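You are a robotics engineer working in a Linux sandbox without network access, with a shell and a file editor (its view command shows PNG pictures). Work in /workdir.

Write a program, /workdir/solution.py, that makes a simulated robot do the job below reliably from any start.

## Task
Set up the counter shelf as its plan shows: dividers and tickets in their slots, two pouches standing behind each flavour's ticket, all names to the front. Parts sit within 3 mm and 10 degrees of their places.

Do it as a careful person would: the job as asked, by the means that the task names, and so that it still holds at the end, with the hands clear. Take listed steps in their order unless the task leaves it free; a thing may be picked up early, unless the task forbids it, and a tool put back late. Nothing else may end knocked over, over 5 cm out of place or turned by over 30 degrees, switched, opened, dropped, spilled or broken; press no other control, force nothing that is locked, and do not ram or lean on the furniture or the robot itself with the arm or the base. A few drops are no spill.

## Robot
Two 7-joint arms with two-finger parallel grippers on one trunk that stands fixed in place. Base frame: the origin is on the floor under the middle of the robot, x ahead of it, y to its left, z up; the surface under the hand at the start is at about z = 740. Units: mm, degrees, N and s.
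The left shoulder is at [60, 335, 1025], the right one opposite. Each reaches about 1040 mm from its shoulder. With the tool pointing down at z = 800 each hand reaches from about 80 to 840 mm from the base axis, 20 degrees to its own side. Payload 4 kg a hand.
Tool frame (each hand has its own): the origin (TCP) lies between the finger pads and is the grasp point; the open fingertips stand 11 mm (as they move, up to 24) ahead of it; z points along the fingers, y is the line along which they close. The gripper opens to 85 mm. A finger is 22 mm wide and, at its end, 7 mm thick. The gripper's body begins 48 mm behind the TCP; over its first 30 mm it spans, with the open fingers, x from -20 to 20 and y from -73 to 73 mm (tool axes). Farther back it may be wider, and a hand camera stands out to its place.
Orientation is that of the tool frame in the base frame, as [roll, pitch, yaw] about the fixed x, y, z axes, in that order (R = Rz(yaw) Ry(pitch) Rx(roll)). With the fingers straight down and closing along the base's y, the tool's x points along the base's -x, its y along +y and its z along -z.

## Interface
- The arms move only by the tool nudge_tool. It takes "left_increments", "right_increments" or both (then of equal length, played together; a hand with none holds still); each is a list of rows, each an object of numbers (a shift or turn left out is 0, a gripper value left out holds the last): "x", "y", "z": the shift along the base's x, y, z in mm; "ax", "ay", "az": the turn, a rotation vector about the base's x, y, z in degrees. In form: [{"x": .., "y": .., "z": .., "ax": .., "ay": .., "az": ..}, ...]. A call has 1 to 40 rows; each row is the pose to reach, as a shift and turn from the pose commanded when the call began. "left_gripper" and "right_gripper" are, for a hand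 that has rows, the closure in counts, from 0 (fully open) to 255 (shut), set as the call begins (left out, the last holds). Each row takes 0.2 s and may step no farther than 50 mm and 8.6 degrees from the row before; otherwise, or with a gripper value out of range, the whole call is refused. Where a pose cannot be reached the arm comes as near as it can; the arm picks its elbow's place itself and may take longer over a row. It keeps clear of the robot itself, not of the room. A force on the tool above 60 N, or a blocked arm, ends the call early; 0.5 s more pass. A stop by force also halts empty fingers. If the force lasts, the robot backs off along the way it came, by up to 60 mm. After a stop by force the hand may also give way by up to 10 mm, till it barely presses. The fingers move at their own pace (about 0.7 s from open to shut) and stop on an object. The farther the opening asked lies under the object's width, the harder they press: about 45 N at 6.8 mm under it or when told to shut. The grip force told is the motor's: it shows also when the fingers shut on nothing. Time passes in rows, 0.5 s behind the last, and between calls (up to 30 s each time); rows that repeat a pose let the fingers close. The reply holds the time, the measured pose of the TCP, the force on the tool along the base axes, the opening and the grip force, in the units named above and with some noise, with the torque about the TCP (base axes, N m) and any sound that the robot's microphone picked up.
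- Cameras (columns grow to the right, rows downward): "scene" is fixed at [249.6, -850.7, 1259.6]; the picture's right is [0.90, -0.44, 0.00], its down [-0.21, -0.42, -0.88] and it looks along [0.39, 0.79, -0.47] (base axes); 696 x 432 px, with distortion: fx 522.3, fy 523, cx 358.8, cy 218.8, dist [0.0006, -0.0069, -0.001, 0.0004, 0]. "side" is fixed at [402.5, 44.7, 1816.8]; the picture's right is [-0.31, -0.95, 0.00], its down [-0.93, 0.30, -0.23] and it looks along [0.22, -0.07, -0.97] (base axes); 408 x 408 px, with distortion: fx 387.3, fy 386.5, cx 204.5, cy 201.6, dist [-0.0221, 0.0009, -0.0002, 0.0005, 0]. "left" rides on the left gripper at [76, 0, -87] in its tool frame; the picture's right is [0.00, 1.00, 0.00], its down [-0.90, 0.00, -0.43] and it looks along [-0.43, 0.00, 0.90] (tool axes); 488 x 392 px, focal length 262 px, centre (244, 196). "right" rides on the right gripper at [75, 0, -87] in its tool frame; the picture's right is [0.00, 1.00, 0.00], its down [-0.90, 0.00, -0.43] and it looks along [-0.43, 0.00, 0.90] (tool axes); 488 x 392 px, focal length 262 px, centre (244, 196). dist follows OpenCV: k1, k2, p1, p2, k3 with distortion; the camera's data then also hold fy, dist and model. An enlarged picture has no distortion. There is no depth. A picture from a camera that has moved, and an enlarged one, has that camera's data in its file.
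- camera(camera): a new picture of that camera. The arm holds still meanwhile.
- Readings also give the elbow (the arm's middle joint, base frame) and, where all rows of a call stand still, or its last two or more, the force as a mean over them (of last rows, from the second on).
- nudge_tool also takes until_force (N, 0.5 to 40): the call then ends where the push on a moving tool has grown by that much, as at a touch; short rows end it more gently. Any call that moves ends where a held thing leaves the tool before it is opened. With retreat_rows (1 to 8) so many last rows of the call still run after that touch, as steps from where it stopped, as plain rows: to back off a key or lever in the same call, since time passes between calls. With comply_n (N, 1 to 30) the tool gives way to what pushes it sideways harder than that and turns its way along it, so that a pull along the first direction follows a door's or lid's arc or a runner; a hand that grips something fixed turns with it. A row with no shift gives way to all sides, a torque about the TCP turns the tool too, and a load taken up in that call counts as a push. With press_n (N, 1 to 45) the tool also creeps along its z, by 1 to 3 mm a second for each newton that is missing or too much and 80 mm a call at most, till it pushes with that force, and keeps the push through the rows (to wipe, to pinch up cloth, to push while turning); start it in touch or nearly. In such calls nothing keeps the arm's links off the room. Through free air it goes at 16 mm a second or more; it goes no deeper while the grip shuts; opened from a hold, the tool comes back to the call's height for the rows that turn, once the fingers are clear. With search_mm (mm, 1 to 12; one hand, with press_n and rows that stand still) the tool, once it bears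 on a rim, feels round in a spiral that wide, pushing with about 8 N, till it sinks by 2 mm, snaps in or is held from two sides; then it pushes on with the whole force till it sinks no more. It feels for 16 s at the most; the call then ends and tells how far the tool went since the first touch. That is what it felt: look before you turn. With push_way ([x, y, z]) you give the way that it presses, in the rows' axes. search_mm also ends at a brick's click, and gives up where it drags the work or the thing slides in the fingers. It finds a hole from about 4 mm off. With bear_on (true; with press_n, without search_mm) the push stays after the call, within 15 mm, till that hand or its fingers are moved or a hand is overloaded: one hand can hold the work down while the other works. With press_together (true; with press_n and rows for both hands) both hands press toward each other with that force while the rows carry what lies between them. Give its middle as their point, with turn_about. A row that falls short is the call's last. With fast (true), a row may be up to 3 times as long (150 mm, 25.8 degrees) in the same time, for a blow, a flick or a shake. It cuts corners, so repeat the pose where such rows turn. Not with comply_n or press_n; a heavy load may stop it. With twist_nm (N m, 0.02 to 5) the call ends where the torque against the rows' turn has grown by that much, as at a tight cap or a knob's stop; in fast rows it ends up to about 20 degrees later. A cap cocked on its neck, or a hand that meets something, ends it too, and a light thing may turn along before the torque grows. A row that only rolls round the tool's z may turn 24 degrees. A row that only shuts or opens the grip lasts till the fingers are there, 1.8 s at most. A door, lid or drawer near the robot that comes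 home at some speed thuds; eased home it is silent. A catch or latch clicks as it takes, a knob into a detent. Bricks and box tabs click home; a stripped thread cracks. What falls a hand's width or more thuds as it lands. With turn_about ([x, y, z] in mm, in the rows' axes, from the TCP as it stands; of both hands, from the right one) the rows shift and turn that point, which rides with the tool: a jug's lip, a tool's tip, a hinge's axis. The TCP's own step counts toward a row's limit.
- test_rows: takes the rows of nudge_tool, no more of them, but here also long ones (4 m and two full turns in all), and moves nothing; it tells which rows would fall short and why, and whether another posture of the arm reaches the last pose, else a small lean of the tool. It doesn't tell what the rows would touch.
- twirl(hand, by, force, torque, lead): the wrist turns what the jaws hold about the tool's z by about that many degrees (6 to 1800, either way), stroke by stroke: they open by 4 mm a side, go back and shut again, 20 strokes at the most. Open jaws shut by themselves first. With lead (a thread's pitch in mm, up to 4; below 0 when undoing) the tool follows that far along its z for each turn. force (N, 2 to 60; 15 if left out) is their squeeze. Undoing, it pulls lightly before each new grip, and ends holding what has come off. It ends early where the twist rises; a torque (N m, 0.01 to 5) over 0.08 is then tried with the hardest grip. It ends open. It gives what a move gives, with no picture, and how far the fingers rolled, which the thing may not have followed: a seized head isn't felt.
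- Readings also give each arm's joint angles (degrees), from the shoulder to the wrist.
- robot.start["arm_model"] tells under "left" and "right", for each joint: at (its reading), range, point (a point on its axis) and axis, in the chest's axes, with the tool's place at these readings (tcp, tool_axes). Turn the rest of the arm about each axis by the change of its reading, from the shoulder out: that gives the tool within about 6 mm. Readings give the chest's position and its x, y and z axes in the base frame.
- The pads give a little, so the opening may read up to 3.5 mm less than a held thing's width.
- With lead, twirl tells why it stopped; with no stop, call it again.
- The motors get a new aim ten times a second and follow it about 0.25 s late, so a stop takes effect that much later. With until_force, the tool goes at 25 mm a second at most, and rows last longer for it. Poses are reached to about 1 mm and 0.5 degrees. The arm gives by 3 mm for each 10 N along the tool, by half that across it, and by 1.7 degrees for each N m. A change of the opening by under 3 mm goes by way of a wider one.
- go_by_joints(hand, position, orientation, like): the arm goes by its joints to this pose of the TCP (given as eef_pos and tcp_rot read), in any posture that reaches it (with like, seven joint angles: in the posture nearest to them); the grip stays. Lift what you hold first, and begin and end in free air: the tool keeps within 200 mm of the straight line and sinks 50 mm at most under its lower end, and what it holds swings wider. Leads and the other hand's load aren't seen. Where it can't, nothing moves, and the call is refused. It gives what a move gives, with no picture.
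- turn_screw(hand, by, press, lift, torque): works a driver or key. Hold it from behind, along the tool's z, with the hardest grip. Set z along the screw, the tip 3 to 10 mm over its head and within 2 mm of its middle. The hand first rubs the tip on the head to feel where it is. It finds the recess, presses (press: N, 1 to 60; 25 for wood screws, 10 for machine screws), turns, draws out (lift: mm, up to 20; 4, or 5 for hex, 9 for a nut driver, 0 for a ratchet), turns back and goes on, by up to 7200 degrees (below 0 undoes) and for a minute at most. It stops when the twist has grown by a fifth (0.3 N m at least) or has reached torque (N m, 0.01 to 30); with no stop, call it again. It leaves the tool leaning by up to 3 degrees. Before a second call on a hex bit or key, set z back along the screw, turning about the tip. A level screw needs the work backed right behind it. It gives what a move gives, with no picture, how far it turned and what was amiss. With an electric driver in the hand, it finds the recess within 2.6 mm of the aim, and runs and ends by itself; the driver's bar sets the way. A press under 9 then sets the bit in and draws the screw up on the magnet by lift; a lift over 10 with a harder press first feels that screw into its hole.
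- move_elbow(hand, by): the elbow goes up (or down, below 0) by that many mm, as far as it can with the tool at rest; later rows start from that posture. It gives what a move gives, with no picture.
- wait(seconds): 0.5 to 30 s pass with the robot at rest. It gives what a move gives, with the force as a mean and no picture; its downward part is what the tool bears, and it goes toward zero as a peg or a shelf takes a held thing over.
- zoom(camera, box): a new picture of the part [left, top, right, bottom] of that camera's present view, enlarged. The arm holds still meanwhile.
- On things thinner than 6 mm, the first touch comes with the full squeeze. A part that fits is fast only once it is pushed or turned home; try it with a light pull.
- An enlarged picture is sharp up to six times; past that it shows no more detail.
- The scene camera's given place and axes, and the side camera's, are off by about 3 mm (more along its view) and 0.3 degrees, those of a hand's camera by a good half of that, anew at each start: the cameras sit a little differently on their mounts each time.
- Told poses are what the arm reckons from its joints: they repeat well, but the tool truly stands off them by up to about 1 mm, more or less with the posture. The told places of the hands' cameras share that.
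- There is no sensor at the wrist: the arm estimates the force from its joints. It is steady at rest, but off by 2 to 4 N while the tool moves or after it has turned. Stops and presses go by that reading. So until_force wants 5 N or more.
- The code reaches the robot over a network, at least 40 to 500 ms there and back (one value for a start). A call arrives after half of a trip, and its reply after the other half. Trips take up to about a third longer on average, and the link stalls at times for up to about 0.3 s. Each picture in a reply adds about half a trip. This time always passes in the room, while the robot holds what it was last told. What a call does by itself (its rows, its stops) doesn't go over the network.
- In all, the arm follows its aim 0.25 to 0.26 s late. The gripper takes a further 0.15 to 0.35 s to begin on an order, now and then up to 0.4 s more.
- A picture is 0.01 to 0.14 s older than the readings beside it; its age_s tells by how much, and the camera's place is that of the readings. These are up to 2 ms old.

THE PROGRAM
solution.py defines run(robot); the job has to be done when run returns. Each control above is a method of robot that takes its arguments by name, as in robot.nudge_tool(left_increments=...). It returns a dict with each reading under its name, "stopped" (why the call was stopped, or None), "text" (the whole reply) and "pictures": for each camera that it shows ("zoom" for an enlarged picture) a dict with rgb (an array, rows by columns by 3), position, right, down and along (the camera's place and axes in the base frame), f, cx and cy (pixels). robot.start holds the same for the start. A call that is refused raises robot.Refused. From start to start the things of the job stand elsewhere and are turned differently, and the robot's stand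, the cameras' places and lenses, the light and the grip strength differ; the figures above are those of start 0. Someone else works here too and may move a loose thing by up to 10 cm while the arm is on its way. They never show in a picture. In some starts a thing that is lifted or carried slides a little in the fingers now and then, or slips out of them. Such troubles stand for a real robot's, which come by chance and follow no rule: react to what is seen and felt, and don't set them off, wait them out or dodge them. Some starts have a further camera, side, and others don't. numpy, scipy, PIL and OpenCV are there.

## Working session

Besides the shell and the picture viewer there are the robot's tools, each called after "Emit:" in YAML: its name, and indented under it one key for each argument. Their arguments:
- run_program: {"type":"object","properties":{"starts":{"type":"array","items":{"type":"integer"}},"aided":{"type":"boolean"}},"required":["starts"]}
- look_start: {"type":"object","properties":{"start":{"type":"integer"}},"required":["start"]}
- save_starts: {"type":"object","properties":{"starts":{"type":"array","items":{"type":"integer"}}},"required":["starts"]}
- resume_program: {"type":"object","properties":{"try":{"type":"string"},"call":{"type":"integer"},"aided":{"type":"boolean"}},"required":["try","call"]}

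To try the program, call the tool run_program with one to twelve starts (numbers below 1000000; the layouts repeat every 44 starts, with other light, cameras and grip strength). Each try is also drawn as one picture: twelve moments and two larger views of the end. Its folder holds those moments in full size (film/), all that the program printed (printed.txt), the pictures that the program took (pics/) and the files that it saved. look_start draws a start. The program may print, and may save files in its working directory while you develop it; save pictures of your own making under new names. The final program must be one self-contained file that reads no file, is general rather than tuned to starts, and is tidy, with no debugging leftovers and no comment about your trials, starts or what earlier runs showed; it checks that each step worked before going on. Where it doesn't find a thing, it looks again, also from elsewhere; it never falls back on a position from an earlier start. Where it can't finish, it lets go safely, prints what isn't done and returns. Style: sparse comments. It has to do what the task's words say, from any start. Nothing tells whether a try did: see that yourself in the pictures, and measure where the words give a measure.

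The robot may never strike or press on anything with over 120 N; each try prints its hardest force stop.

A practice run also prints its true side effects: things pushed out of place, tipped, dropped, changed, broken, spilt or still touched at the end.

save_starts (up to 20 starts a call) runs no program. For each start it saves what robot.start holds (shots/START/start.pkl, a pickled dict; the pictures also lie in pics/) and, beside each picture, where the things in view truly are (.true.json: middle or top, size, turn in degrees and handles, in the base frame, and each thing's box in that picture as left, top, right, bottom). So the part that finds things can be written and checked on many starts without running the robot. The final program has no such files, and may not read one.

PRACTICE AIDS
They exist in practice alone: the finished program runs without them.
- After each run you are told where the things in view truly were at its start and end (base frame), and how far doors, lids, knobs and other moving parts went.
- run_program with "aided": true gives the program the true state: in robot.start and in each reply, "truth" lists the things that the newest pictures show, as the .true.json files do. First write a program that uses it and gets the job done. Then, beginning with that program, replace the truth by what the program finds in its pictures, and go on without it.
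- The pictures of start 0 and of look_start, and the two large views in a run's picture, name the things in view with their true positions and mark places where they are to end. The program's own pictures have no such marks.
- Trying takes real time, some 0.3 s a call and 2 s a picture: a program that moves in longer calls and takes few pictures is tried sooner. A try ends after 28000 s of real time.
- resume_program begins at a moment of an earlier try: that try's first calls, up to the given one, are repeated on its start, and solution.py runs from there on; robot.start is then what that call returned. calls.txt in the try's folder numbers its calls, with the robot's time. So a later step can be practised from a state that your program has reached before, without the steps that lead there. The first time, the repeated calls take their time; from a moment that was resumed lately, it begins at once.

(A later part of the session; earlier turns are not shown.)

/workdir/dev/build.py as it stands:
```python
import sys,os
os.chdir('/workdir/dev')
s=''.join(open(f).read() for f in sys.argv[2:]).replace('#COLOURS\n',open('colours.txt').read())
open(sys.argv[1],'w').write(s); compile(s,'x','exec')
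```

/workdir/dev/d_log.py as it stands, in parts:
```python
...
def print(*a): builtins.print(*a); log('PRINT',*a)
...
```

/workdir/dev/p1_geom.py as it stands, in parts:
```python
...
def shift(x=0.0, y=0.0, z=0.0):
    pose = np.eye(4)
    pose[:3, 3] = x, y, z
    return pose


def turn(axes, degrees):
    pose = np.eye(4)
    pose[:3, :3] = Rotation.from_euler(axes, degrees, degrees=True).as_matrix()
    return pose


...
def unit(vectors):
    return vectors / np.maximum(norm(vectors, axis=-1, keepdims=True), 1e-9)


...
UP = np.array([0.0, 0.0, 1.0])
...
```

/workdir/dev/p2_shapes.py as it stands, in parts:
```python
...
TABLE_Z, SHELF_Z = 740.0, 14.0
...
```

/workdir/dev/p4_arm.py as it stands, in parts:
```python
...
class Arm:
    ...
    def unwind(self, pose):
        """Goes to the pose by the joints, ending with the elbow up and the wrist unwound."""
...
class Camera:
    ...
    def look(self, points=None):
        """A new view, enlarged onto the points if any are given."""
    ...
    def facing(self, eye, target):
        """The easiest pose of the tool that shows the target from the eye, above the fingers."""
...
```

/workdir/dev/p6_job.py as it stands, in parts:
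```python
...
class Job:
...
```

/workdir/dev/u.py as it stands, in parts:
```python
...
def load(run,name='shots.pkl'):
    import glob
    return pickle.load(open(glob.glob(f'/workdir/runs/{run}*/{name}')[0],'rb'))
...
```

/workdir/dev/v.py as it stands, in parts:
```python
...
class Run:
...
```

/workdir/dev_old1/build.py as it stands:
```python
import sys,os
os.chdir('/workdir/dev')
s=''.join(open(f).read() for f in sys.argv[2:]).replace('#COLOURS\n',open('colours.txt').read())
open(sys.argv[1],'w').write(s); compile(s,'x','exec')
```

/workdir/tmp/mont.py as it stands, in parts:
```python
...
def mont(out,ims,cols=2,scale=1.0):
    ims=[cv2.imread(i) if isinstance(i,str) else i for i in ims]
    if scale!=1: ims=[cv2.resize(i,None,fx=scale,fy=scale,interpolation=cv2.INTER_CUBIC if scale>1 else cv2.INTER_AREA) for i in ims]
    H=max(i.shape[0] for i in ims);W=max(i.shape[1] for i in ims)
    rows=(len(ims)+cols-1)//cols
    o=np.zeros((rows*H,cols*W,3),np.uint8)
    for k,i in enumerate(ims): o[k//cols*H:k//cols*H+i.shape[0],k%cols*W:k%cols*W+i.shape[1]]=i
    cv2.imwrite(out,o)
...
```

Emit:
run_program:
  starts: [3,6,7,8,11,12,17,22,25,26,29,30]
  aided: true

```text
start 3: the program ran to its end; ended at 78 s after 50 calls; force stops 0; side effects: none; picture: runs/009_start3/film.png
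truly, at the start (base frame, mm): counter shelf frame middle [648.0, -120.0, 777.0], turned -90.0 degrees; row divider middle [487.0, -100.0, 766.0], turned -92.0 degrees; row divider middle [486.0, -136.0, 766.0], turned -92.0 degrees; row divider middle [484.0, -172.0, 766.0], turned -92.0 degrees; aloo sev ticket middle [457.0, -250.0, 766.0], turned -92.0 degrees; small aloo sev pouch middle [529.0, 262.0, 755.0], turned -86.0 degrees; small aloo sev pouch middle [655.0, -496.0, 796.0], turned -87.0 degrees; ratlami sev ticket middle [466.0, -20.0, 766.0], turned -92.0 degrees; small ratlami sev pouch middle [546.0, -387.0, 755.0], turned 80.0 degrees; small ratlami sev pouch middle [648.0, 154.0, 797.0], turned -100.0 degrees; gathiya ticket middle [505.0, -252.0, 766.0], turned -92.0 degrees; small gathiya pouch middle [529.0, 151.0, 754.0], turned 87.0 degrees; small gathiya pouch middle [663.0, -395.0, 796.0], turned 77.0 degrees; pudina mix ticket middle [514.0, -22.0, 766.0], turned -92.0 degrees; small pudina mix pouch middle [538.0, -483.0, 755.0], turned -92.0 degrees; small pudina mix pouch middle [638.0, 269.0, 796.0], turned -113.0 degrees
truly, at the end (base frame, mm): counter shelf frame middle [648.0, -120.0, 777.0], turned -90.0 degrees; row divider middle [487.0, -100.0, 766.0], turned -92.0 degrees; row divider middle [486.0, -136.0, 766.0], turned -92.0 degrees; row divider middle [484.0, -172.0, 766.0], turned -92.0 degrees; aloo sev ticket middle [457.0, -250.0, 766.0], turned -92.0 degrees; small aloo sev pouch middle [529.0, 262.0, 755.0], turned -86.0 degrees; small aloo sev pouch middle [655.0, -496.0, 796.0], turned -87.0 degrees; ratlami sev ticket middle [466.0, -20.0, 766.0], turned -92.0 degrees; small ratlami sev pouch middle [546.0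, -387.0, 755.0], turned 80.0 degrees; small ratlami sev pouch middle [648.0, 154.0, 797.0], turned -100.0 degrees; gathiya ticket middle [505.0, -252.0, 766.0], turned -92.0 degrees; small gathiya pouch middle [529.0, 151.0, 754.0], turned 87.0 degrees; small gathiya pouch middle [663.0, -395.0, 796.0], turned 77.0 degrees; pudina mix ticket middle [514.0, -22.0, 766.0], turned -92.0 degrees; small pudina mix pouch middle [538.0, -483.0, 755.0], turned -92.0 degrees; small pudina mix pouch middle [638.0, 269.0, 796.0], turned -113.0 degrees
True
(350, 105, 440) -325 left hand: stopped in row 21 (left hand): the arm was blocked (upper arm on something outside); the commanded pose is now the measured one
real 122 cpu 4 pics 24

start 6: the program ran to its end; ended at 79 s after 50 calls; force stops 0; side effects: none; picture: runs/009_start6/film.png
truly, at the start (base frame, mm): counter shelf frame middle [648.0, 80.0, 777.0], turned -90.0 degrees; row divider middle [490.0, 102.0, 766.0], turned -90.0 degrees; row divider middle [490.0, 66.0, 766.0], turned -90.0 degrees; row divider middle [490.0, 30.0, 766.0], turned -90.0 degrees; aloo sev ticket middle [466.0, -49.0, 766.0], turned -90.0 degrees; small aloo sev pouch middle [529.0, 461.0, 755.0], turned -86.0 degrees; small aloo sev pouch middle [650.0, -300.0, 796.0], turned -85.0 degrees; ratlami sev ticket middle [466.0, 181.0, 766.0], turned -90.0 degrees; small ratlami sev pouch middle [538.0, -194.0, 755.0], turned 82.0 degrees; small ratlami sev pouch middle [648.0, 354.0, 797.0], turned -100.0 degrees; gathiya ticket middle [514.0, -49.0, 766.0], turned -90.0 degrees; small gathiya pouch middle [529.0, 351.0, 754.0], turned 87.0 degrees; small gathiya pouch middle [656.0, -199.0, 796.0], turned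 79.0 degrees; pudina mix ticket middle [514.0, 181.0, 766.0], turned -90.0 degrees; small pudina mix pouch middle [533.0, -290.0, 755.0], turned -90.0 degrees; small pudina mix pouch middle [648.0, 456.0, 796.0], turned 96.0 degrees
truly, at the end (base frame, mm): counter shelf frame middle [648.0, 80.0, 777.0], turned -90.0 degrees; row divider middle [490.0, 102.0, 766.0], turned -90.0 degrees; row divider middle [490.0, 66.0, 766.0], turned -90.0 degrees; row divider middle [490.0, 30.0, 766.0], turned -90.0 degrees; aloo sev ticket middle [466.0, -49.0, 766.0], turned -90.0 degrees; small aloo sev pouch middle [529.0, 461.0, 755.0], turned -86.0 degrees; small aloo sev pouch middle [650.0, -300.0, 796.0], turned -85.0 degrees; ratlami sev ticket middle [466.0, 181.0, 766.0], turned -90.0 degrees; small ratlami sev pouch middle [538.0, -194.0, 755.0], turned 82.0 degrees; small ratlami sev pouch middle [648.0, 354.0, 797.0], turned -100.0 degrees; gathiya ticket middle [514.0, -49.0, 766.0], turned -90.0 degrees; small gathiya pouch middle [529.0, 351.0, 754.0], turned 87.0 degrees; small gathiya pouch middle [656.0, -199.0, 796.0], turned 79.0 degrees; pudina mix ticket middle [514.0, 181.0, 766.0], turned -90.0 degrees; small pudina mix pouch middle [533.0, -290.0, 755.0], turned -90.0 degrees; small pudina mix pouch middle [648.0, 456.0, 796.0], turned 96.0 degrees
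True
real 122 cpu 4 pics 24

start 7: the program ran to its end; ended at 77 s after 50 calls; force stops 0; side effects: none; picture: runs/009_start7/film.png
truly, at the start (base frame, mm): counter shelf frame middle [698.0, -70.0, 777.0], turned -90.0 degrees; row divider middle [542.0, -46.0, 766.0], turned -93.0 degrees; row divider middle [541.0, -82.0, 766.0], turned -93.0 degrees; row divider middle [539.0, -118.0, 766.0], turned -93.0 degrees; aloo sev ticket middle [511.0, -196.0, 766.0], turned -93.0 degrees; small aloo sev pouch middle [579.0, 312.0, 755.0], turned -86.0 degrees; small aloo sev pouch middle [697.0, -443.0, 796.0], turned -77.0 degrees; ratlami sev ticket middle [522.0, 34.0, 766.0], turned -93.0 degrees; small ratlami sev pouch middle [571.0, -355.0, 755.0], turned 91.0 degrees; small ratlami sev pouch middle [698.0, 204.0, 797.0], turned -100.0 degrees; gathiya ticket middle [559.0, -198.0, 766.0], turned -93.0 degrees; small gathiya pouch middle [579.0, 201.0, 754.0], turned 87.0 degrees; small gathiya pouch middle [688.0, -343.0, 796.0], turned 87.0 degrees; pudina mix ticket middle [570.0, 32.0, 766.0], turned -93.0 degrees; small pudina mix pouch middle [580.0, -452.0, 755.0], turned -81.0 degrees; small pudina mix pouch middle [697.0, 307.0, 796.0], turned 96.0 degrees
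truly, at the end (base frame, mm): counter shelf frame middle [698.0, -70.0, 777.0], turned -90.0 degrees; row divider middle [542.0, -46.0, 766.0], turned -93.0 degrees; row divider middle [541.0, -82.0, 766.0], turned -93.0 degrees; row divider middle [539.0, -118.0, 766.0], turned -93.0 degrees; aloo sev ticket middle [511.0, -196.0, 766.0], turned -93.0 degrees; small aloo sev pouch middle [579.0, 312.0, 755.0], turned -86.0 degrees; small aloo sev pouch middle [697.0, -443.0, 796.0], turned -77.0 degrees; ratlami sev ticket middle [522.0, 34.0, 766.0], turned -93.0 degrees; small ratlami sev pouch middle [571.0, -355.0, 755.0], turned 91.0 degrees; small ratlami sev pouch middle [698.0, 204.0, 797.0], turned -100.0 degrees; gathiya ticket middle [559.0, -198.0, 766.0], turned -93.0 degrees; small gathiya pouch middle [579.0, 201.0, 754.0], turned 87.0 degrees; small gathiya pouch middle [688.0, -343.0, 796.0], turned 87.0 degrees; pudina mix ticket middle [570.0, 32.0, 766.0], turned -93.0 degrees; small pudina mix pouch middle [580.0, -452.0, 755.0], turned -81.0 degrees; small pudina mix pouch middle [697.0, 307.0, 796.0], turned 96.0 degrees
True
real 119 cpu 4 pics 24

start 8: the program ran to its end; ended at 65 s after 50 calls; force stops 0; side effects: none; picture: runs/009_start8/film.png
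truly, at the start (base frame, mm): counter shelf frame middle [748.0, -120.0, 777.0], turned -90.0 degrees; row divider middle [596.0, -84.0, 766.0], turned -90.0 degrees; row divider middle [596.0, -120.0, 766.0], turned -90.0 degrees; row divider middle [596.0, -156.0, 766.0], turned -90.0 degrees; aloo sev ticket middle [572.0, -235.0, 766.0], turned -90.0 degrees; small aloo sev pouch middle [629.0, 262.0, 755.0], turned -86.0 degrees; small aloo sev pouch middle [728.0, -508.0, 796.0], turned -83.0 degrees; ratlami sev ticket middle [572.0, -5.0, 766.0], turned -90.0 degrees; small ratlami sev pouch middle [611.0, -407.0, 755.0], turned 85.0 degrees; small ratlami sev pouch middle [748.0, 154.0, 797.0], turned -100.0 degrees; gathiya ticket middle [620.0, -235.0, 766.0], turned -90.0 degrees; small gathiya pouch middle [629.0, 151.0, 754.0], turned 87.0 degrees; small gathiya pouch middle [729.0, -407.0, 796.0], turned 81.0 degrees; pudina mix ticket middle [620.0, -5.0, 766.0], turned -90.0 degrees; small pudina mix pouch middle [610.0, -504.0, 755.0], turned -87.0 degrees; small pudina mix pouch middle [762.0, 228.0, 796.0], turned 162.0 degrees
truly, at the end (base frame, mm): counter shelf frame middle [748.0, -120.0, 777.0], turned -90.0 degrees; row divider middle [596.0, -84.0, 766.0], turned -90.0 degrees; row divider middle [596.0, -120.0, 766.0], turned -90.0 degrees; row divider middle [596.0, -156.0, 766.0], turned -90.0 degrees; aloo sev ticket middle [572.0, -235.0, 766.0], turned -90.0 degrees; small aloo sev pouch middle [629.0, 262.0, 755.0], turned -86.0 degrees; small aloo sev pouch middle [728.0, -508.0, 796.0], turned -83.0 degrees; ratlami sev ticket middle [572.0, -5.0, 766.0], turned -90.0 degrees; small ratlami sev pouch middle [611.0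, -407.0, 755.0], turned 85.0 degrees; small ratlami sev pouch middle [748.0, 154.0, 797.0], turned -100.0 degrees; gathiya ticket middle [620.0, -235.0, 766.0], turned -90.0 degrees; small gathiya pouch middle [629.0, 151.0, 754.0], turned 87.0 degrees; small gathiya pouch middle [729.0, -407.0, 796.0], turned 81.0 degrees; pudina mix ticket middle [620.0, -5.0, 766.0], turned -90.0 degrees; small pudina mix pouch middle [610.0, -504.0, 755.0], turned -87.0 degrees; small pudina mix pouch middle [762.0, 228.0, 796.0], turned 162.0 degrees
True
real 109 cpu 3 pics 24

start 11: the program ran to its end; ended at 68 s after 50 calls; force stops 0; side effects: none; picture: runs/009_start11/film.png
truly, at the start (base frame, mm): counter shelf frame middle [742.0, 75.0, 777.0], turned -91.0 degrees; row divider middle [591.0, 92.0, 766.0], turned -91.0 degrees; row divider middle [590.0, 56.0, 766.0], turned -91.0 degrees; row divider middle [590.0, 20.0, 766.0], turned -91.0 degrees; aloo sev ticket middle [564.0, -59.0, 766.0], turned -91.0 degrees; small aloo sev pouch middle [629.0, 461.0, 755.0], turned -86.0 degrees; small aloo sev pouch middle [744.0, -293.0, 796.0], turned -84.0 degrees; ratlami sev ticket middle [568.0, 171.0, 766.0], turned -91.0 degrees; small ratlami sev pouch middle [630.0, -189.0, 755.0], turned 83.0 degrees; small ratlami sev pouch middle [748.0, 354.0, 797.0], turned -100.0 degrees; gathiya ticket middle [612.0, -59.0, 766.0], turned -91.0 degrees; small gathiya pouch middle [629.0, 351.0, 754.0], turned 87.0 degrees; small gathiya pouch middle [747.0, -191.0, 796.0], turned 80.0 degrees; pudina mix ticket middle [616.0, 171.0, 766.0], turned -91.0 degrees; small pudina mix pouch middle [626.0, -286.0, 755.0], turned -89.0 degrees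; small pudina mix pouch middle [735.0, 450.0, 796.0], turned 129.0 degrees
truly, at the end (base frame, mm): counter shelf frame middle [742.0, 75.0, 777.0], turned -91.0 degrees; row divider middle [591.0, 92.0, 766.0], turned -91.0 degrees; row divider middle [590.0, 56.0, 766.0], turned -91.0 degrees; row divider middle [590.0, 20.0, 766.0], turned -91.0 degrees; aloo sev ticket middle [564.0, -59.0, 766.0], turned -91.0 degrees; small aloo sev pouch middle [629.0, 461.0, 755.0], turned -86.0 degrees; small aloo sev pouch middle [744.0, -293.0, 796.0], turned -84.0 degrees; ratlami sev ticket middle [568.0, 171.0, 766.0], turned -91.0 degrees; small ratlami sev pouch middle [630.0, -189.0, 755.0], turned 83.0 degrees; small ratlami sev pouch middle [748.0, 354.0, 797.0], turned -100.0 degrees; gathiya ticket middle [612.0, -59.0, 766.0], turned -91.0 degrees; small gathiya pouch middle [629.0, 351.0, 754.0], turned 87.0 degrees; small gathiya pouch middle [747.0, -191.0, 796.0], turned 80.0 degrees; pudina mix ticket middle [616.0, 171.0, 766.0], turned -91.0 degrees; small pudina mix pouch middle [626.0, -286.0, 755.0], turned -89.0 degrees; small pudina mix pouch middle [735.0, 450.0, 796.0], turned 129.0 degrees
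True
real 107 cpu 4 pics 24

start 12: the program ran to its end; ended at 74 s after 50 calls; force stops 0; side effects: none; picture: runs/009_start12/film.png
truly, at the start (base frame, mm): counter shelf frame middle [693.0, -31.0, 777.0], turned -89.0 degrees; row divider middle [546.0, 16.0, 766.0], turned -90.0 degrees; row divider middle [546.0, -20.0, 766.0], turned -90.0 degrees; row divider middle [546.0, -56.0, 766.0], turned -90.0 degrees; aloo sev ticket middle [522.0, -135.0, 766.0], turned -90.0 degrees; small aloo sev pouch middle [579.0, 362.0, 755.0], turned -86.0 degrees; small aloo sev pouch middle [693.0, -405.0, 796.0], turned -83.0 degrees; ratlami sev ticket middle [522.0, 95.0, 766.0], turned -90.0 degrees; small ratlami sev pouch middle [578.0, -303.0, 755.0], turned 84.0 degrees; small ratlami sev pouch middle [698.0, 254.0, 797.0], turned -100.0 degrees; gathiya ticket middle [570.0, -135.0, 766.0], turned -90.0 degrees; small gathiya pouch middle [579.0, 251.0, 754.0], turned 87.0 degrees; small gathiya pouch middle [695.0, -304.0, 796.0], turned 81.0 degrees; pudina mix ticket middle [570.0, 95.0, 766.0], turned -90.0 degrees; small pudina mix pouch middle [575.0, -400.0, 755.0], turned -88.0 degrees; small pudina mix pouch middle [697.0, 357.0, 796.0], turned 96.0 degrees
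truly, at the end (base frame, mm): counter shelf frame middle [693.0, -31.0, 777.0], turned -89.0 degrees; row divider middle [546.0, 16.0, 766.0], turned -90.0 degrees; row divider middle [546.0, -20.0, 766.0], turned -90.0 degrees; row divider middle [546.0, -56.0, 766.0], turned -90.0 degrees; aloo sev ticket middle [522.0, -135.0, 766.0], turned -90.0 degrees; small aloo sev pouch middle [579.0, 362.0, 755.0], turned -86.0 degrees; small aloo sev pouch middle [693.0, -405.0, 796.0], turned -83.0 degrees; ratlami sev ticket middle [522.0, 95.0, 766.0], turned -90.0 degrees; small ratlami sev pouch middle [578.0, -303.0, 755.0], turned 84.0 degrees; small ratlami sev pouch middle [698.0, 254.0, 797.0], turned -100.0 degrees; gathiya ticket middle [570.0, -135.0, 766.0], turned -90.0 degrees; small gathiya pouch middle [579.0, 251.0, 754.0], turned 87.0 degrees; small gathiya pouch middle [695.0, -304.0, 796.0], turned 81.0 degrees; pudina mix ticket middle [570.0, 95.0, 766.0], turned -90.0 degrees; small pudina mix pouch middle [575.0, -400.0, 755.0], turned -88.0 degrees; small pudina mix pouch middle [697.0, 357.0, 796.0], turned 96.0 degrees
True
real 117 cpu 4 pics 24

start 17: the program ran to its end; ended at 64 s after 50 calls; force stops 0; side effects: none; picture: runs/009_start17/film.png
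truly, at the start (base frame, mm): counter shelf frame middle [748.0, -20.0, 777.0], turned -90.0 degrees; row divider middle [596.0, 16.0, 766.0], turned -90.0 degrees; row divider middle [596.0, -20.0, 766.0], turned -90.0 degrees; row divider middle [596.0, -56.0, 766.0], turned -90.0 degrees; aloo sev ticket middle [572.0, -135.0, 766.0], turned -90.0 degrees; small aloo sev pouch middle [629.0, 362.0, 755.0], turned -86.0 degrees; small aloo sev pouch middle [766.0, -370.0, 796.0], turned -167.0 degrees; ratlami sev ticket middle [572.0, 95.0, 766.0], turned -90.0 degrees; small ratlami sev pouch middle [643.0, -292.0, 755.0], turned 86.0 degrees; small ratlami sev pouch middle [748.0, 254.0, 797.0], turned -100.0 degrees; gathiya ticket middle [620.0, -135.0, 766.0], turned -90.0 degrees; small gathiya pouch middle [629.0, 251.0, 754.0], turned 87.0 degrees; small gathiya pouch middle [761.0, -289.0, 796.0], turned 83.0 degrees; pudina mix ticket middle [620.0, 95.0, 766.0], turned -90.0 degrees; small pudina mix pouch middle [644.0, -389.0, 755.0], turned -86.0 degrees; small pudina mix pouch middle [738.0, 344.0, 796.0], turned 49.0 degrees
truly, at the end (base frame, mm): counter shelf frame middle [748.0, -20.0, 777.0], turned -90.0 degrees; row divider middle [596.0, 16.0, 766.0], turned -90.0 degrees; row divider middle [596.0, -20.0, 766.0], turned -90.0 degrees; row divider middle [596.0, -56.0, 766.0], turned -90.0 degrees; aloo sev ticket middle [572.0, -135.0, 766.0], turned -90.0 degrees; small aloo sev pouch middle [629.0, 362.0, 755.0], turned -86.0 degrees; small aloo sev pouch middle [766.0, -370.0, 796.0], turned -167.0 degrees; ratlami sev ticket middle [572.0, 95.0, 766.0], turned -90.0 degrees; small ratlami sev pouch middle [643.0, -292.0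, 755.0], turned 86.0 degrees; small ratlami sev pouch middle [748.0, 254.0, 797.0], turned -100.0 degrees; gathiya ticket middle [620.0, -135.0, 766.0], turned -90.0 degrees; small gathiya pouch middle [629.0, 251.0, 754.0], turned 87.0 degrees; small gathiya pouch middle [761.0, -289.0, 796.0], turned 83.0 degrees; pudina mix ticket middle [620.0, 95.0, 766.0], turned -90.0 degrees; small pudina mix pouch middle [644.0, -389.0, 755.0], turned -86.0 degrees; small pudina mix pouch middle [738.0, 344.0, 796.0], turned 49.0 degrees
True
real 106 cpu 3 pics 24

start 22: the program ran to its end; ended at 73 s after 50 calls; force stops 0; side effects: none; picture: runs/009_start22/film.png
truly, at the start (base frame, mm): counter shelf frame middle [696.0, -25.0, 777.0], turned -90.0 degrees; row divider middle [546.0, 16.0, 766.0], turned -90.0 degrees; row divider middle [546.0, -20.0, 766.0], turned -90.0 degrees; row divider middle [546.0, -56.0, 766.0], turned -90.0 degrees; aloo sev ticket middle [522.0, -135.0, 766.0], turned -90.0 degrees; small aloo sev pouch middle [579.0, 362.0, 755.0], turned -86.0 degrees; small aloo sev pouch middle [714.0, -414.0, 796.0], turned -143.0 degrees; ratlami sev ticket middle [522.0, 95.0, 766.0], turned -90.0 degrees; small ratlami sev pouch middle [592.0, -295.0, 755.0], turned 80.0 degrees; small ratlami sev pouch middle [698.0, 254.0, 797.0], turned -100.0 degrees; gathiya ticket middle [570.0, -135.0, 766.0], turned -90.0 degrees; small gathiya pouch middle [579.0, 251.0, 754.0], turned 87.0 degrees; small gathiya pouch middle [709.0, -304.0, 796.0], turned 77.0 degrees; pudina mix ticket middle [570.0, 95.0, 766.0], turned -90.0 degrees; small pudina mix pouch middle [584.0, -392.0, 755.0], turned -92.0 degrees;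 small pudina mix pouch middle [697.0, 357.0, 796.0], turned 96.0 degrees
truly, at the end (base frame, mm): counter shelf frame middle [696.0, -25.0, 777.0], turned -90.0 degrees; row divider middle [546.0, 16.0, 766.0], turned -90.0 degrees; row divider middle [546.0, -20.0, 766.0], turned -90.0 degrees; row divider middle [546.0, -56.0, 766.0], turned -90.0 degrees; aloo sev ticket middle [522.0, -135.0, 766.0], turned -90.0 degrees; small aloo sev pouch middle [579.0, 362.0, 755.0], turned -86.0 degrees; small aloo sev pouch middle [714.0, -414.0, 796.0], turned -143.0 degrees; ratlami sev ticket middle [522.0, 95.0, 766.0], turned -90.0 degrees; small ratlami sev pouch middle [592.0, -295.0, 755.0], turned 80.0 degrees; small ratlami sev pouch middle [698.0, 254.0, 797.0], turned -100.0 degrees; gathiya ticket middle [570.0, -135.0, 766.0], turned -90.0 degrees; small gathiya pouch middle [579.0, 251.0, 754.0], turned 87.0 degrees; small gathiya pouch middle [709.0, -304.0, 796.0], turned 77.0 degrees; pudina mix ticket middle [570.0, 95.0, 766.0], turned -90.0 degrees; small pudina mix pouch middle [584.0, -392.0, 755.0], turned -92.0 degrees; small pudina mix pouch middle [697.0, 357.0, 796.0], turned 96.0 degrees
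True
real 119 cpu 3 pics 24

start 25: the program ran to its end; ended at 69 s after 50 calls; force stops 0; side effects: none; picture: runs/009_start25/film.png
truly, at the start (base frame, mm): counter shelf frame middle [698.0, -20.0, 777.0], turned -90.0 degrees; row divider middle [539.0, 4.0, 766.0], turned -93.0 degrees; row divider middle [537.0, -32.0, 766.0], turned -93.0 degrees; row divider middle [535.0, -68.0, 766.0], turned -93.0 degrees; aloo sev ticket middle [508.0, -145.0, 766.0], turned -93.0 degrees; small aloo sev pouch middle [579.0, 361.0, 755.0], turned -86.0 degrees; small aloo sev pouch middle [708.0, -393.0, 796.0], turned -74.0 degrees; ratlami sev ticket middle [519.0, 84.0, 766.0], turned -93.0 degrees; small ratlami sev pouch middle [578.0, -310.0, 755.0], turned 93.0 degrees; small ratlami sev pouch middle [698.0, 254.0, 797.0], turned -100.0 degrees; gathiya ticket middle [556.0, -148.0, 766.0], turned -93.0 degrees; small gathiya pouch middle [579.0, 251.0, 754.0], turned 87.0 degrees; small gathiya pouch middle [694.0, -293.0, 796.0], turned 90.0 degrees; pudina mix ticket middle [567.0, 82.0, 766.0], turned -93.0 degrees; small pudina mix pouch middle [590.0, -406.0, 755.0], turned -79.0 degrees; small pudina mix pouch middle [698.0, 356.0, 796.0], turned 96.0 degrees
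truly, at the end (base frame, mm): counter shelf frame middle [698.0, -20.0, 777.0], turned -90.0 degrees; row divider middle [539.0, 4.0, 766.0], turned -93.0 degrees; row divider middle [537.0, -32.0, 766.0], turned -93.0 degrees; row divider middle [535.0, -68.0, 766.0], turned -93.0 degrees; aloo sev ticket middle [508.0, -145.0, 766.0], turned -93.0 degrees; small aloo sev pouch middle [579.0, 361.0, 755.0], turned -86.0 degrees; small aloo sev pouch middle [708.0, -393.0, 796.0], turned -74.0 degrees; ratlami sev ticket middle [519.0, 84.0, 766.0], turned -93.0 degrees; small ratlami sev pouch middle [578.0, -310.0, 755.0], turned 93.0 degrees; small ratlami sev pouch middle [698.0, 254.0, 797.0], turned -100.0 degrees; gathiya ticket middle [556.0, -148.0, 766.0], turned -93.0 degrees; small gathiya pouch middle [579.0, 251.0, 754.0], turned 87.0 degrees; small gathiya pouch middle [694.0, -293.0, 796.0], turned 90.0 degrees; pudina mix ticket middle [567.0, 82.0, 766.0], turned -93.0 degrees; small pudina mix pouch middle [590.0, -406.0, 755.0], turned -79.0 degrees; small pudina mix pouch middle [698.0, 356.0, 796.0], turned 96.0 degrees
True
real 119 cpu 4 pics 24

start 26: the program ran to its end; ended at 70 s after 50 calls; force stops 0; side effects: none; picture: runs/009_start26/film.png
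truly, at the start (base frame, mm): counter shelf frame middle [698.0, 30.0, 777.0], turned -90.0 degrees; row divider middle [535.0, 58.0, 766.0], turned -92.0 degrees; row divider middle [533.0, 22.0, 766.0], turned -92.0 degrees; row divider middle [532.0, -14.0, 766.0], turned -92.0 degrees; aloo sev ticket middle [506.0, -93.0, 766.0], turned -92.0 degrees; small aloo sev pouch middle [579.0, 412.0, 755.0], turned -86.0 degrees; small aloo sev pouch middle [662.0, -347.0, 796.0], turned -106.0 degrees; ratlami sev ticket middle [513.0, 137.0, 766.0], turned -92.0 degrees; small ratlami sev pouch middle [560.0, -245.0, 755.0], turned 85.0 degrees; small ratlami sev pouch middle [698.0, 304.0, 797.0], turned -100.0 degrees; gathiya ticket middle [554.0, -94.0, 766.0], turned -92.0 degrees; small gathiya pouch middle [579.0, 301.0, 754.0], turned 87.0 degrees; small gathiya pouch middle [677.0, -244.0, 796.0], turned 82.0 degrees; pudina mix ticket middle [561.0, 136.0, 766.0], turned -92.0 degrees; small pudina mix pouch middle [559.0, -343.0, 755.0], turned -87.0 degrees; small pudina mix pouch middle [697.0, 407.0, 796.0], turned 96.0 degrees
truly, at the end (base frame, mm): counter shelf frame middle [698.0, 30.0, 777.0], turned -90.0 degrees; row divider middle [535.0, 58.0, 766.0], turned -92.0 degrees; row divider middle [533.0, 22.0, 766.0], turned -92.0 degrees; row divider middle [532.0, -14.0, 766.0], turned -92.0 degrees; aloo sev ticket middle [506.0, -93.0, 766.0], turned -92.0 degrees; small aloo sev pouch middle [579.0, 412.0, 755.0], turned -86.0 degrees; small aloo sev pouch middle [662.0, -347.0, 796.0], turned -106.0 degrees; ratlami sev ticket middle [513.0, 137.0, 766.0], turned -92.0 degrees; small ratlami sev pouch middle [560.0, -245.0, 755.0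], turned 85.0 degrees; small ratlami sev pouch middle [698.0, 304.0, 797.0], turned -100.0 degrees; gathiya ticket middle [554.0, -94.0, 766.0], turned -92.0 degrees; small gathiya pouch middle [579.0, 301.0, 754.0], turned 87.0 degrees; small gathiya pouch middle [677.0, -244.0, 796.0], turned 82.0 degrees; pudina mix ticket middle [561.0, 136.0, 766.0], turned -92.0 degrees; small pudina mix pouch middle [559.0, -343.0, 755.0], turned -87.0 degrees; small pudina mix pouch middle [697.0, 407.0, 796.0], turned 96.0 degrees
True
real 113 cpu 3 pics 24

start 29: the program ran to its end; ended at 70 s after 50 calls; force stops 0; side effects: none; picture: runs/009_start29/film.png
truly, at the start (base frame, mm): counter shelf frame middle [698.0, 80.0, 777.0], turned -90.0 degrees; row divider middle [546.0, 116.0, 766.0], turned -90.0 degrees; row divider middle [546.0, 80.0, 766.0], turned -90.0 degrees; row divider middle [546.0, 44.0, 766.0], turned -90.0 degrees; aloo sev ticket middle [522.0, -35.0, 766.0], turned -90.0 degrees; small aloo sev pouch middle [579.0, 461.0, 755.0], turned -86.0 degrees; small aloo sev pouch middle [675.0, -314.0, 796.0], turned -83.0 degrees; ratlami sev ticket middle [522.0, 195.0, 766.0], turned -90.0 degrees; small ratlami sev pouch middle [559.0, -212.0, 755.0], turned 84.0 degrees; small ratlami sev pouch middle [698.0, 354.0, 797.0], turned -100.0 degrees; gathiya ticket middle [570.0, -35.0, 766.0], turned -90.0 degrees; small gathiya pouch middle [579.0, 351.0, 754.0], turned 87.0 degrees; small gathiya pouch middle [677.0, -213.0, 796.0], turned 81.0 degrees; pudina mix ticket middle [570.0, 195.0, 766.0], turned -90.0 degrees; small pudina mix pouch middle [557.0, -309.0, 755.0], turned -88.0 degrees; small pudina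 mix pouch middle [698.0, 456.0, 796.0], turned 96.0 degrees
truly, at the end (base frame, mm): counter shelf frame middle [698.0, 80.0, 777.0], turned -90.0 degrees; row divider middle [546.0, 116.0, 766.0], turned -90.0 degrees; row divider middle [546.0, 80.0, 766.0], turned -90.0 degrees; row divider middle [546.0, 44.0, 766.0], turned -90.0 degrees; aloo sev ticket middle [522.0, -35.0, 766.0], turned -90.0 degrees; small aloo sev pouch middle [579.0, 461.0, 755.0], turned -86.0 degrees; small aloo sev pouch middle [675.0, -314.0, 796.0], turned -83.0 degrees; ratlami sev ticket middle [522.0, 195.0, 766.0], turned -90.0 degrees; small ratlami sev pouch middle [559.0, -212.0, 755.0], turned 84.0 degrees; small ratlami sev pouch middle [698.0, 354.0, 797.0], turned -100.0 degrees; gathiya ticket middle [570.0, -35.0, 766.0], turned -90.0 degrees; small gathiya pouch middle [579.0, 351.0, 754.0], turned 87.0 degrees; small gathiya pouch middle [677.0, -213.0, 796.0], turned 81.0 degrees; pudina mix ticket middle [570.0, 195.0, 766.0], turned -90.0 degrees; small pudina mix pouch middle [557.0, -309.0, 755.0], turned -88.0 degrees; small pudina mix pouch middle [698.0, 456.0, 796.0], turned 96.0 degrees
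True
real 111 cpu 4 pics 24

start 30: the program ran to its end; ended at 63 s after 50 calls; force stops 0; side effects: none; picture: runs/009_start30/film.png
truly, at the start (base frame, mm): counter shelf frame middle [698.0, -20.0, 777.0], turned -90.0 degrees; row divider middle [536.0, 6.0, 766.0], turned -91.0 degrees; row divider middle [536.0, -30.0, 766.0], turned -91.0 degrees; row divider middle [535.0, -66.0, 766.0], turned -91.0 degrees; aloo sev ticket middle [509.0, -144.0, 766.0], turned -91.0 degrees; small aloo sev pouch middle [579.0, 362.0, 755.0], turned -86.0 degrees; small aloo sev pouch middle [681.0, -393.0, 796.0], turned -122.0 degrees; ratlami sev ticket middle [514.0, 86.0, 766.0], turned -91.0 degrees; small ratlami sev pouch middle [561.0, -296.0, 755.0], turned 90.0 degrees; small ratlami sev pouch middle [698.0, 254.0, 797.0], turned -100.0 degrees; gathiya ticket middle [557.0, -145.0, 766.0], turned -91.0 degrees; small gathiya pouch middle [579.0, 251.0, 754.0], turned 87.0 degrees; small gathiya pouch middle [678.0, -284.0, 796.0], turned 87.0 degrees; pudina mix ticket middle [562.0, 85.0, 766.0], turned -91.0 degrees; small pudina mix pouch middle [569.0, -393.0, 755.0], turned -82.0 degrees; small pudina mix pouch middle [697.0, 357.0, 796.0], turned 96.0 degrees
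truly, at the end (base frame, mm): counter shelf frame middle [698.0, -20.0, 777.0], turned -90.0 degrees; row divider middle [536.0, 6.0, 766.0], turned -91.0 degrees; row divider middle [536.0, -30.0, 766.0], turned -91.0 degrees; row divider middle [535.0, -66.0, 766.0], turned -91.0 degrees; aloo sev ticket middle [509.0, -144.0, 766.0], turned -91.0 degrees; small aloo sev pouch middle [579.0, 362.0, 755.0], turned -86.0 degrees; small aloo sev pouch middle [681.0, -393.0, 796.0], turned -122.0 degrees; ratlami sev ticket middle [514.0, 86.0, 766.0], turned -91.0 degrees; small ratlami sev pouch middle [561.0, -296.0, 755.0], turned 90.0 degrees; small ratlami sev pouch middle [698.0, 254.0, 797.0], turned -100.0 degrees; gathiya ticket middle [557.0, -145.0, 766.0], turned -91.0 degrees; small gathiya pouch middle [579.0, 251.0, 754.0], turned 87.0 degrees; small gathiya pouch middle [678.0, -284.0, 796.0], turned 87.0 degrees; pudina mix ticket middle [562.0, 85.0, 766.0], turned -91.0 degrees; small pudina mix pouch middle [569.0, -393.0, 755.0], turned -82.0 degrees; small pudina mix pouch middle [697.0, 357.0, 796.0], turned 96.0 degrees
True
real 104 cpu 3 pics 24
```

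```bash
cd /workdir/runs; cut -c1-220 009_start3/log.txt; ls 009_start3/film; for s in 6 8; do head -5 009_start$s/log.txt | cut -c1-150; done
```

```text
    10.8 l g  [398.9, 282.9, 1138.4] q [  7 -17  22 116 -31  59 -29] F [2.8, -0.6, -1.4] w 85.3 0.0
    18.0 r g  [399.6, -282.0, 1139.4] q [  9 -17  23 116 -30  58 -30] F [-0.8, 2.2, 0.7] w 85.3 0.0
PRINT True
    26.5 l n  [361.7, 289.5, 1102.4] q [ 35 -26  30 121  -4  53  65] F [1.3, -0.9, 1.9] w 85.3 0.0 the left upper arm leant on something, up to 65 N hardest press of base, trunk or arm so far: 65 N stops so far: 1
PRINT (350, 105, 440) -325 left hand: stopped in row 21 (left hand): the arm was blocked (upper arm on something outside); the commanded pose is now the measured one
    29.4 r n  [299.3, -352.9, 1167.1] q [  2 -14  50 111 -35  94 -32] F [-1.3, 2.7, 1.0] w 85.3 0.0 hardest press of base, trunk or arm so far: 65 N stops so far: 1
    37.3 l n  [298.5, 120.2, 1166.2] q [ -4 -26  -3 122 -48  66 -67] F [2.7, 1.1, -1.6] w 85.3 0.1 hardest press of base, trunk or arm so far: 65 N stops so far: 1
    41.1 r n  [346.0, -409.1, 1099.0] q [-19 -23  -5 120   2  54 -89] F [-1.2, 3.0, 0.4] w 85.3 0.0 hardest press of base, trunk or arm so far: 65 N stops so far: 1
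    45.2 l n  [307.3, 131.8, 1131.3] q [-11 -31 -21 121 -34  57 -76] F [3.3, 0.1, -0.3] w 85.3 0.1 hardest press of base, trunk or arm so far: 65 N stops so far: 1
    48.8 r n  [300.9, -365.6, 1125.9] q [ 10 -31  38 120 -18  67 -36] F [-1.5, 1.6, 0.8] w 85.3 0.1 hardest press of base, trunk or arm so far: 65 N stops so far: 1
    56.5 l n  [534.6, 154.8, 1083.3] q [  6  33 -39  62  28  95 -26] F [2.7, -1.4, 0.5] w 85.3 0.1 hardest press of base, trunk or arm so far: 65 N stops so far: 1
    59.7 r n  [557.4, -254.7, 1144.0] q [  9  31  46  70 -61 108 -20] F [-1.7, 2.2, 1.0] w 85.3 0.0 hardest press of base, trunk or arm so far: 65 N stops so far: 1
    65.3 l n  [557.2, 22.3, 1144.3] q [-14  31 -44  71 -19  66 -65] F [2.4, 1.0, -3.1] w 85.3 0.1 hardest press of base, trunk or arm so far: 65 N stops so far: 1
    70.2 r n  [534.1, -385.7, 1084.6] q [25 24 42 75 -8 83 28] F [-2.7, 5.2, 0.1] w 85.3 0.0 hardest press of base, trunk or arm so far: 65 N stops so far: 1
    73.7 l n  [544.1, 51.4, 1104.5] q [ -2  31 -39  65   1  77 -65] F [4.0, -0.2, -1.7] w 85.3 0.0 hardest press of base, trunk or arm so far: 65 N stops so far: 1
    77.5 r n  [544.7, -282.7, 1105.2] q [ 17  27  44  71 -40  96 -11] F [-2.4, 2.6, 1.2] w 85.3 0.1 hardest press of base, trunk or arm so far: 65 N stops so far: 1
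PRINT real 122 cpu 4 pics 24
00_0s.png
01_11s.png
02_18s.png
03_27s.png
04_37s.png
05_43s.png
06_49s.png
07_57s.png
08_65s.png
09_70s.png
10_78s.png
11_78s.png
    11.2 l g  [399.5, 281.8, 1138.7] q [  7 -17  22 116 -31  59 -29] F [-0.5, -0.7, -1.3] w 85.2 0.0
    20.7 r g  [398.4, -282.3, 1139.4] q [  7 -17  22 116 -31  59 -30] F [-1.7, 1.0, 0.3] w 85.2 0.1
PRINT True
    27.1 l n  [338.1, 372.9, 1097.3] q [-22 -25 -14 121   1  56 -96] F [-0.2, -0.5, -0.7] w 85.2 0.0
    29.8 r n  [289.7, -155.9, 1167.5] q [  5 -28   9 122 -43  68 -66] F [-2.3, -1.2, -0.3] w 85.2 0.1
    9.9 l g  [399.8, 282.7, 1139.0] q [  8 -17  22 116 -31  59 -29] F [0.1, -10.5, 2.2] w 85.1 0.1
    19.7 r g  [399.4, -283.5, 1139.7] q [  7 -17  22 116 -31  59 -29] F [-0.1, -2.4, -4.0] w 85.1 0.0
PRINT True
    24.3 l n  [407.4, 194.9, 1072.9] q [-23 -15 -54 122  22  39 -89] F [-0.1, -9.1, 4.0] w 85.1 0.1
    26.3 r n  [388.5, -354.0, 1155.8] q [  4  -2  53 110 -48  90  -6] F [0.1, -0.8, -1.3] w 85.1 0.0
```

View /workdir/runs/009_start3/film.png

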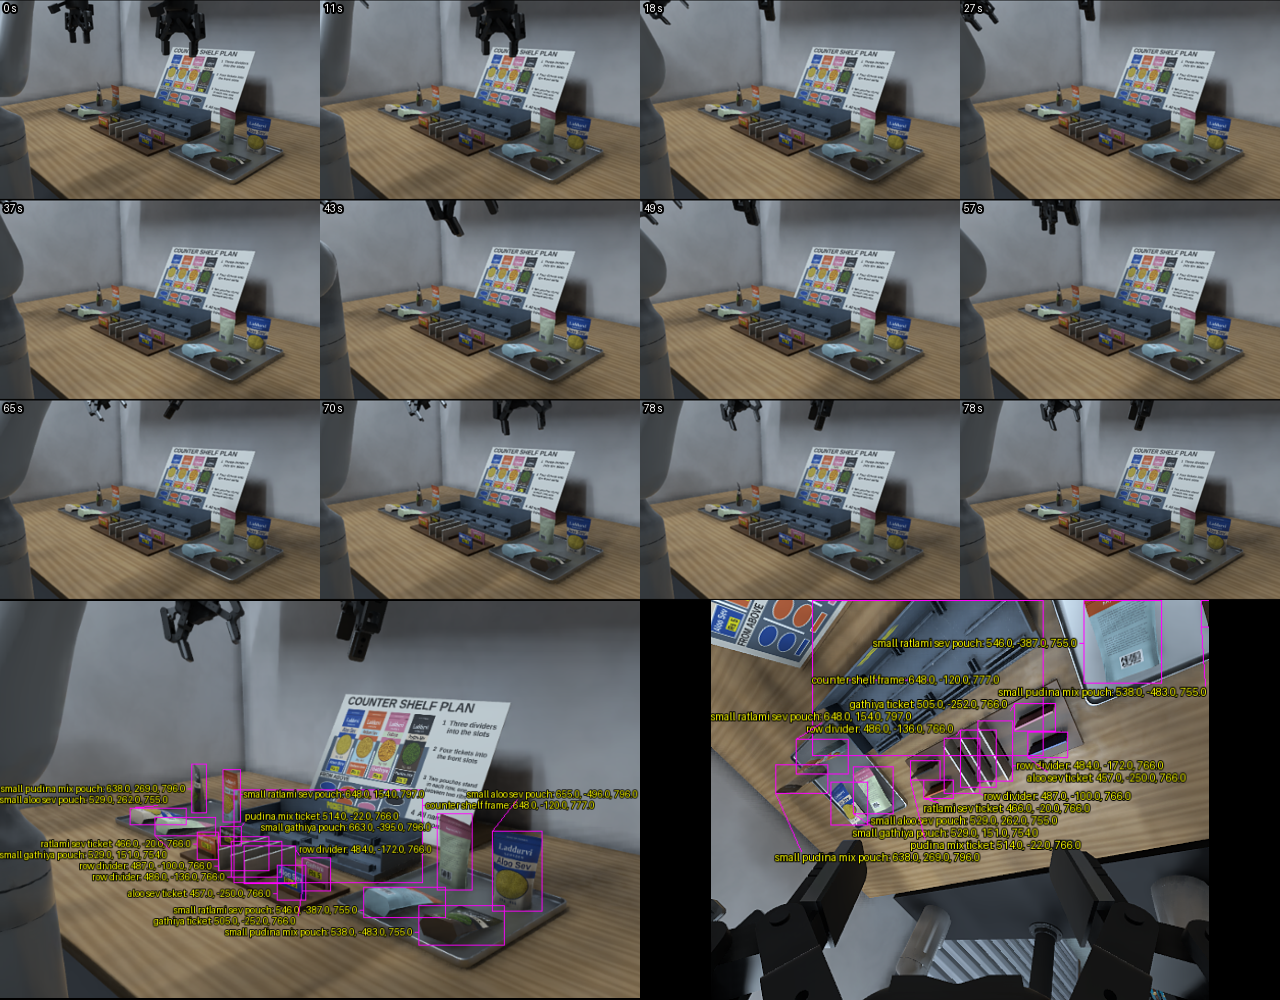

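```bash
cd /workdir/dev && cat > d_room.py <<'E'
def _run(self):
    c=self.counter; L,R=arms=self.rig.arms
    for arm in arms:
        arm.unwind(arm.camera.facing(np.array([400, 380 * arm.side, 1200]), np.array([620, 0, TABLE_Z])))
    for arm,eye,targets in ((R,(520,-150,1350),[(-100,500,1400),(300,600,1700),(1000,0,1600)]),(L,(480,200,1380),[(-100,-600,1400),(500,-900,1500)])):
        for t in targets:
            eye=np.array(eye,float); z=unit(t-eye); x=unit(np.cross(z,UP)); S=shift(*eye); S[:3,:3]=np.c_[x,np.cross(z,x),z]
            try:
                arm.unwind(S@turn('x',-10)@inv(arm.camera.mount)); arm.camera.look()
            except Setback as e: print(e)
        arm.unwind(arm.camera.facing(np.array([400, 380 * arm.side, 1200]), np.array([620, 0, TABLE_Z])))
Job.run=_run
E
python3 build.py ../solution.py p1_geom.py p2_shapes.py p3_vision.py p4_arm.py p5_counter.py p6_job.py d_log.py d_room.py; python3 -c "
import json
for s in range(32):
    d=json.load(open(f'../shots/{s}/pics/000_scene.json'));print(s,[round(x) for x in d['position']],[round(x,1) for x in d['along']],end='; ')
"
```

```text
0 [250, -851, 1260] [0.4, 0.8, -0.5]; 1 [158, -1282, 1183] [0.3, 0.9, -0.3]; 2 [150, -768, 1172] [0.5, 0.8, -0.4]; 3 [-49, -808, 1075] [0.7, 0.7, -0.2]; 4 [184, -775, 1136] [0.4, 0.8, -0.3]; 5 [173, -1124, 1392] [0.3, 0.8, -0.4]; 6 [375, -789, 1114] [0.2, 0.9, -0.3]; 7 [201, -836, 1250] [0.4, 0.8, -0.5]; 8 [91, -1221, 1214] [0.5, 0.8, -0.3]; 9 [136, -721, 1070] [0.5, 0.8, -0.2]; 10 [268, -1116, 1437] [0.3, 0.8, -0.5]; 11 [198, -1074, 1120] [0.4, 0.9, -0.2]; 12 [90, -744, 1178] [0.6, 0.7, -0.4]; 13 [-123, -1020, 1172] [0.6, 0.8, -0.3]; 14 [272, -923, 1069] [0.3, 0.9, -0.3]; 15 [187, -758, 1210] [0.5, 0.7, -0.4]; 16 [-57, -1036, 1328] [0.6, 0.7, -0.4]; 17 [166, -727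, 1238] [0.6, 0.7, -0.4]; 18 [246, -898, 1066] [0.5, 0.8, -0.3]; 19 [70, -666, 1196] [0.6, 0.7, -0.4]; 20 [-49, -1473, 1526] [0.4, 0.8, -0.4]; 21 [247, -829, 1146] [0.4, 0.8, -0.3]; 22 [263, -816, 1277] [0.4, 0.8, -0.5]; 23 [14, -1097, 1288] [0.5, 0.8, -0.3]; 24 [190, -899, 1089] [0.4, 0.9, -0.3]; 25 [229, -826, 1201] [0.4, 0.8, -0.4]; 26 [92, -1048, 1333] [0.4, 0.8, -0.4]; 27 [347, -846, 1240] [0.3, 0.8, -0.5]; 28 [35, -1040, 1421] [0.5, 0.8, -0.4]; 29 [-306, -1307, 1176] [0.6, 0.8, -0.2]; 30 [284, -810, 1250] [0.3, 0.8, -0.5]; 31 [238, -775, 1255] [0.4, 0.8, -0.5]; 
```

Emit:
run_program:
  starts: [3]
  aided: true

```text
start 3: the program ran to its end; ended at 20 s after 9 calls; force stops 0; side effects: none; picture: runs/010_start3/film.png
truly, at the start (base frame, mm): counter shelf frame middle [648.0, -120.0, 777.0], turned -90.0 degrees; row divider middle [487.0, -100.0, 766.0], turned -92.0 degrees; row divider middle [486.0, -136.0, 766.0], turned -92.0 degrees; row divider middle [484.0, -172.0, 766.0], turned -92.0 degrees; aloo sev ticket middle [457.0, -250.0, 766.0], turned -92.0 degrees; small aloo sev pouch middle [529.0, 262.0, 755.0], turned -86.0 degrees; small aloo sev pouch middle [655.0, -496.0, 796.0], turned -87.0 degrees; ratlami sev ticket middle [466.0, -20.0, 766.0], turned -92.0 degrees; small ratlami sev pouch middle [546.0, -387.0, 755.0], turned 80.0 degrees; small ratlami sev pouch middle [648.0, 154.0, 797.0], turned -100.0 degrees; gathiya ticket middle [505.0, -252.0, 766.0], turned -92.0 degrees; small gathiya pouch middle [529.0, 151.0, 754.0], turned 87.0 degrees; small gathiya pouch middle [663.0, -395.0, 796.0], turned 77.0 degrees; pudina mix ticket middle [514.0, -22.0, 766.0], turned -92.0 degrees; small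 pudina mix pouch middle [538.0, -483.0, 755.0], turned -92.0 degrees; small pudina mix pouch middle [638.0, 269.0, 796.0], turned -113.0 degrees
truly, at the end (base frame, mm): counter shelf frame middle [648.0, -120.0, 777.0], turned -90.0 degrees; row divider middle [487.0, -100.0, 766.0], turned -92.0 degrees; row divider middle [486.0, -136.0, 766.0], turned -92.0 degrees; row divider middle [484.0, -172.0, 766.0], turned -92.0 degrees; aloo sev ticket middle [457.0, -250.0, 766.0], turned -92.0 degrees; small aloo sev pouch middle [529.0, 262.0, 755.0], turned -86.0 degrees; small aloo sev pouch middle [655.0, -496.0, 796.0], turned -87.0 degrees; ratlami sev ticket middle [466.0, -20.0, 766.0], turned -92.0 degrees; small ratlami sev pouch middle [546.0, -387.0, 755.0], turned 80.0 degrees; small ratlami sev pouch middle [648.0, 154.0, 797.0], turned -100.0 degrees; gathiya ticket middle [505.0, -252.0, 766.0], turned -92.0 degrees; small gathiya pouch middle [529.0, 151.0, 754.0], turned 87.0 degrees; small gathiya pouch middle [663.0, -395.0, 796.0], turned 77.0 degrees; pudina mix ticket middle [514.0, -22.0, 766.0], turned -92.0 degrees; small pudina mix pouch middle [538.0, -483.0, 755.0], turned -92.0 degrees; small pudina mix pouch middle [638.0, 269.0, 796.0], turned -113.0 degrees
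it found no way there; nothing moved
it found no way there; nothing moved
it found no way there; nothing moved
it found no way there; nothing moved
it found no way there; nothing moved
real 20 cpu 1 pics 0
```

```bash
cd /workdir/dev && python3 - <<'E'
from v import *
R=Run('010');mont('/workdir/tmp/a.png',[cv2.imdecode(p['png'],1)[...,::-1] for p in R.S],3,1.3)
E
```

```text
Traceback (most recent call last):
  File "<stdin>", line 2, in <module>
  File "/workdir/tmp/mont.py", line 5, in mont
    H=max(i.shape[0] for i in ims);W=max(i.shape[1] for i in ims)
ValueError: max() iterable argument is empty
```

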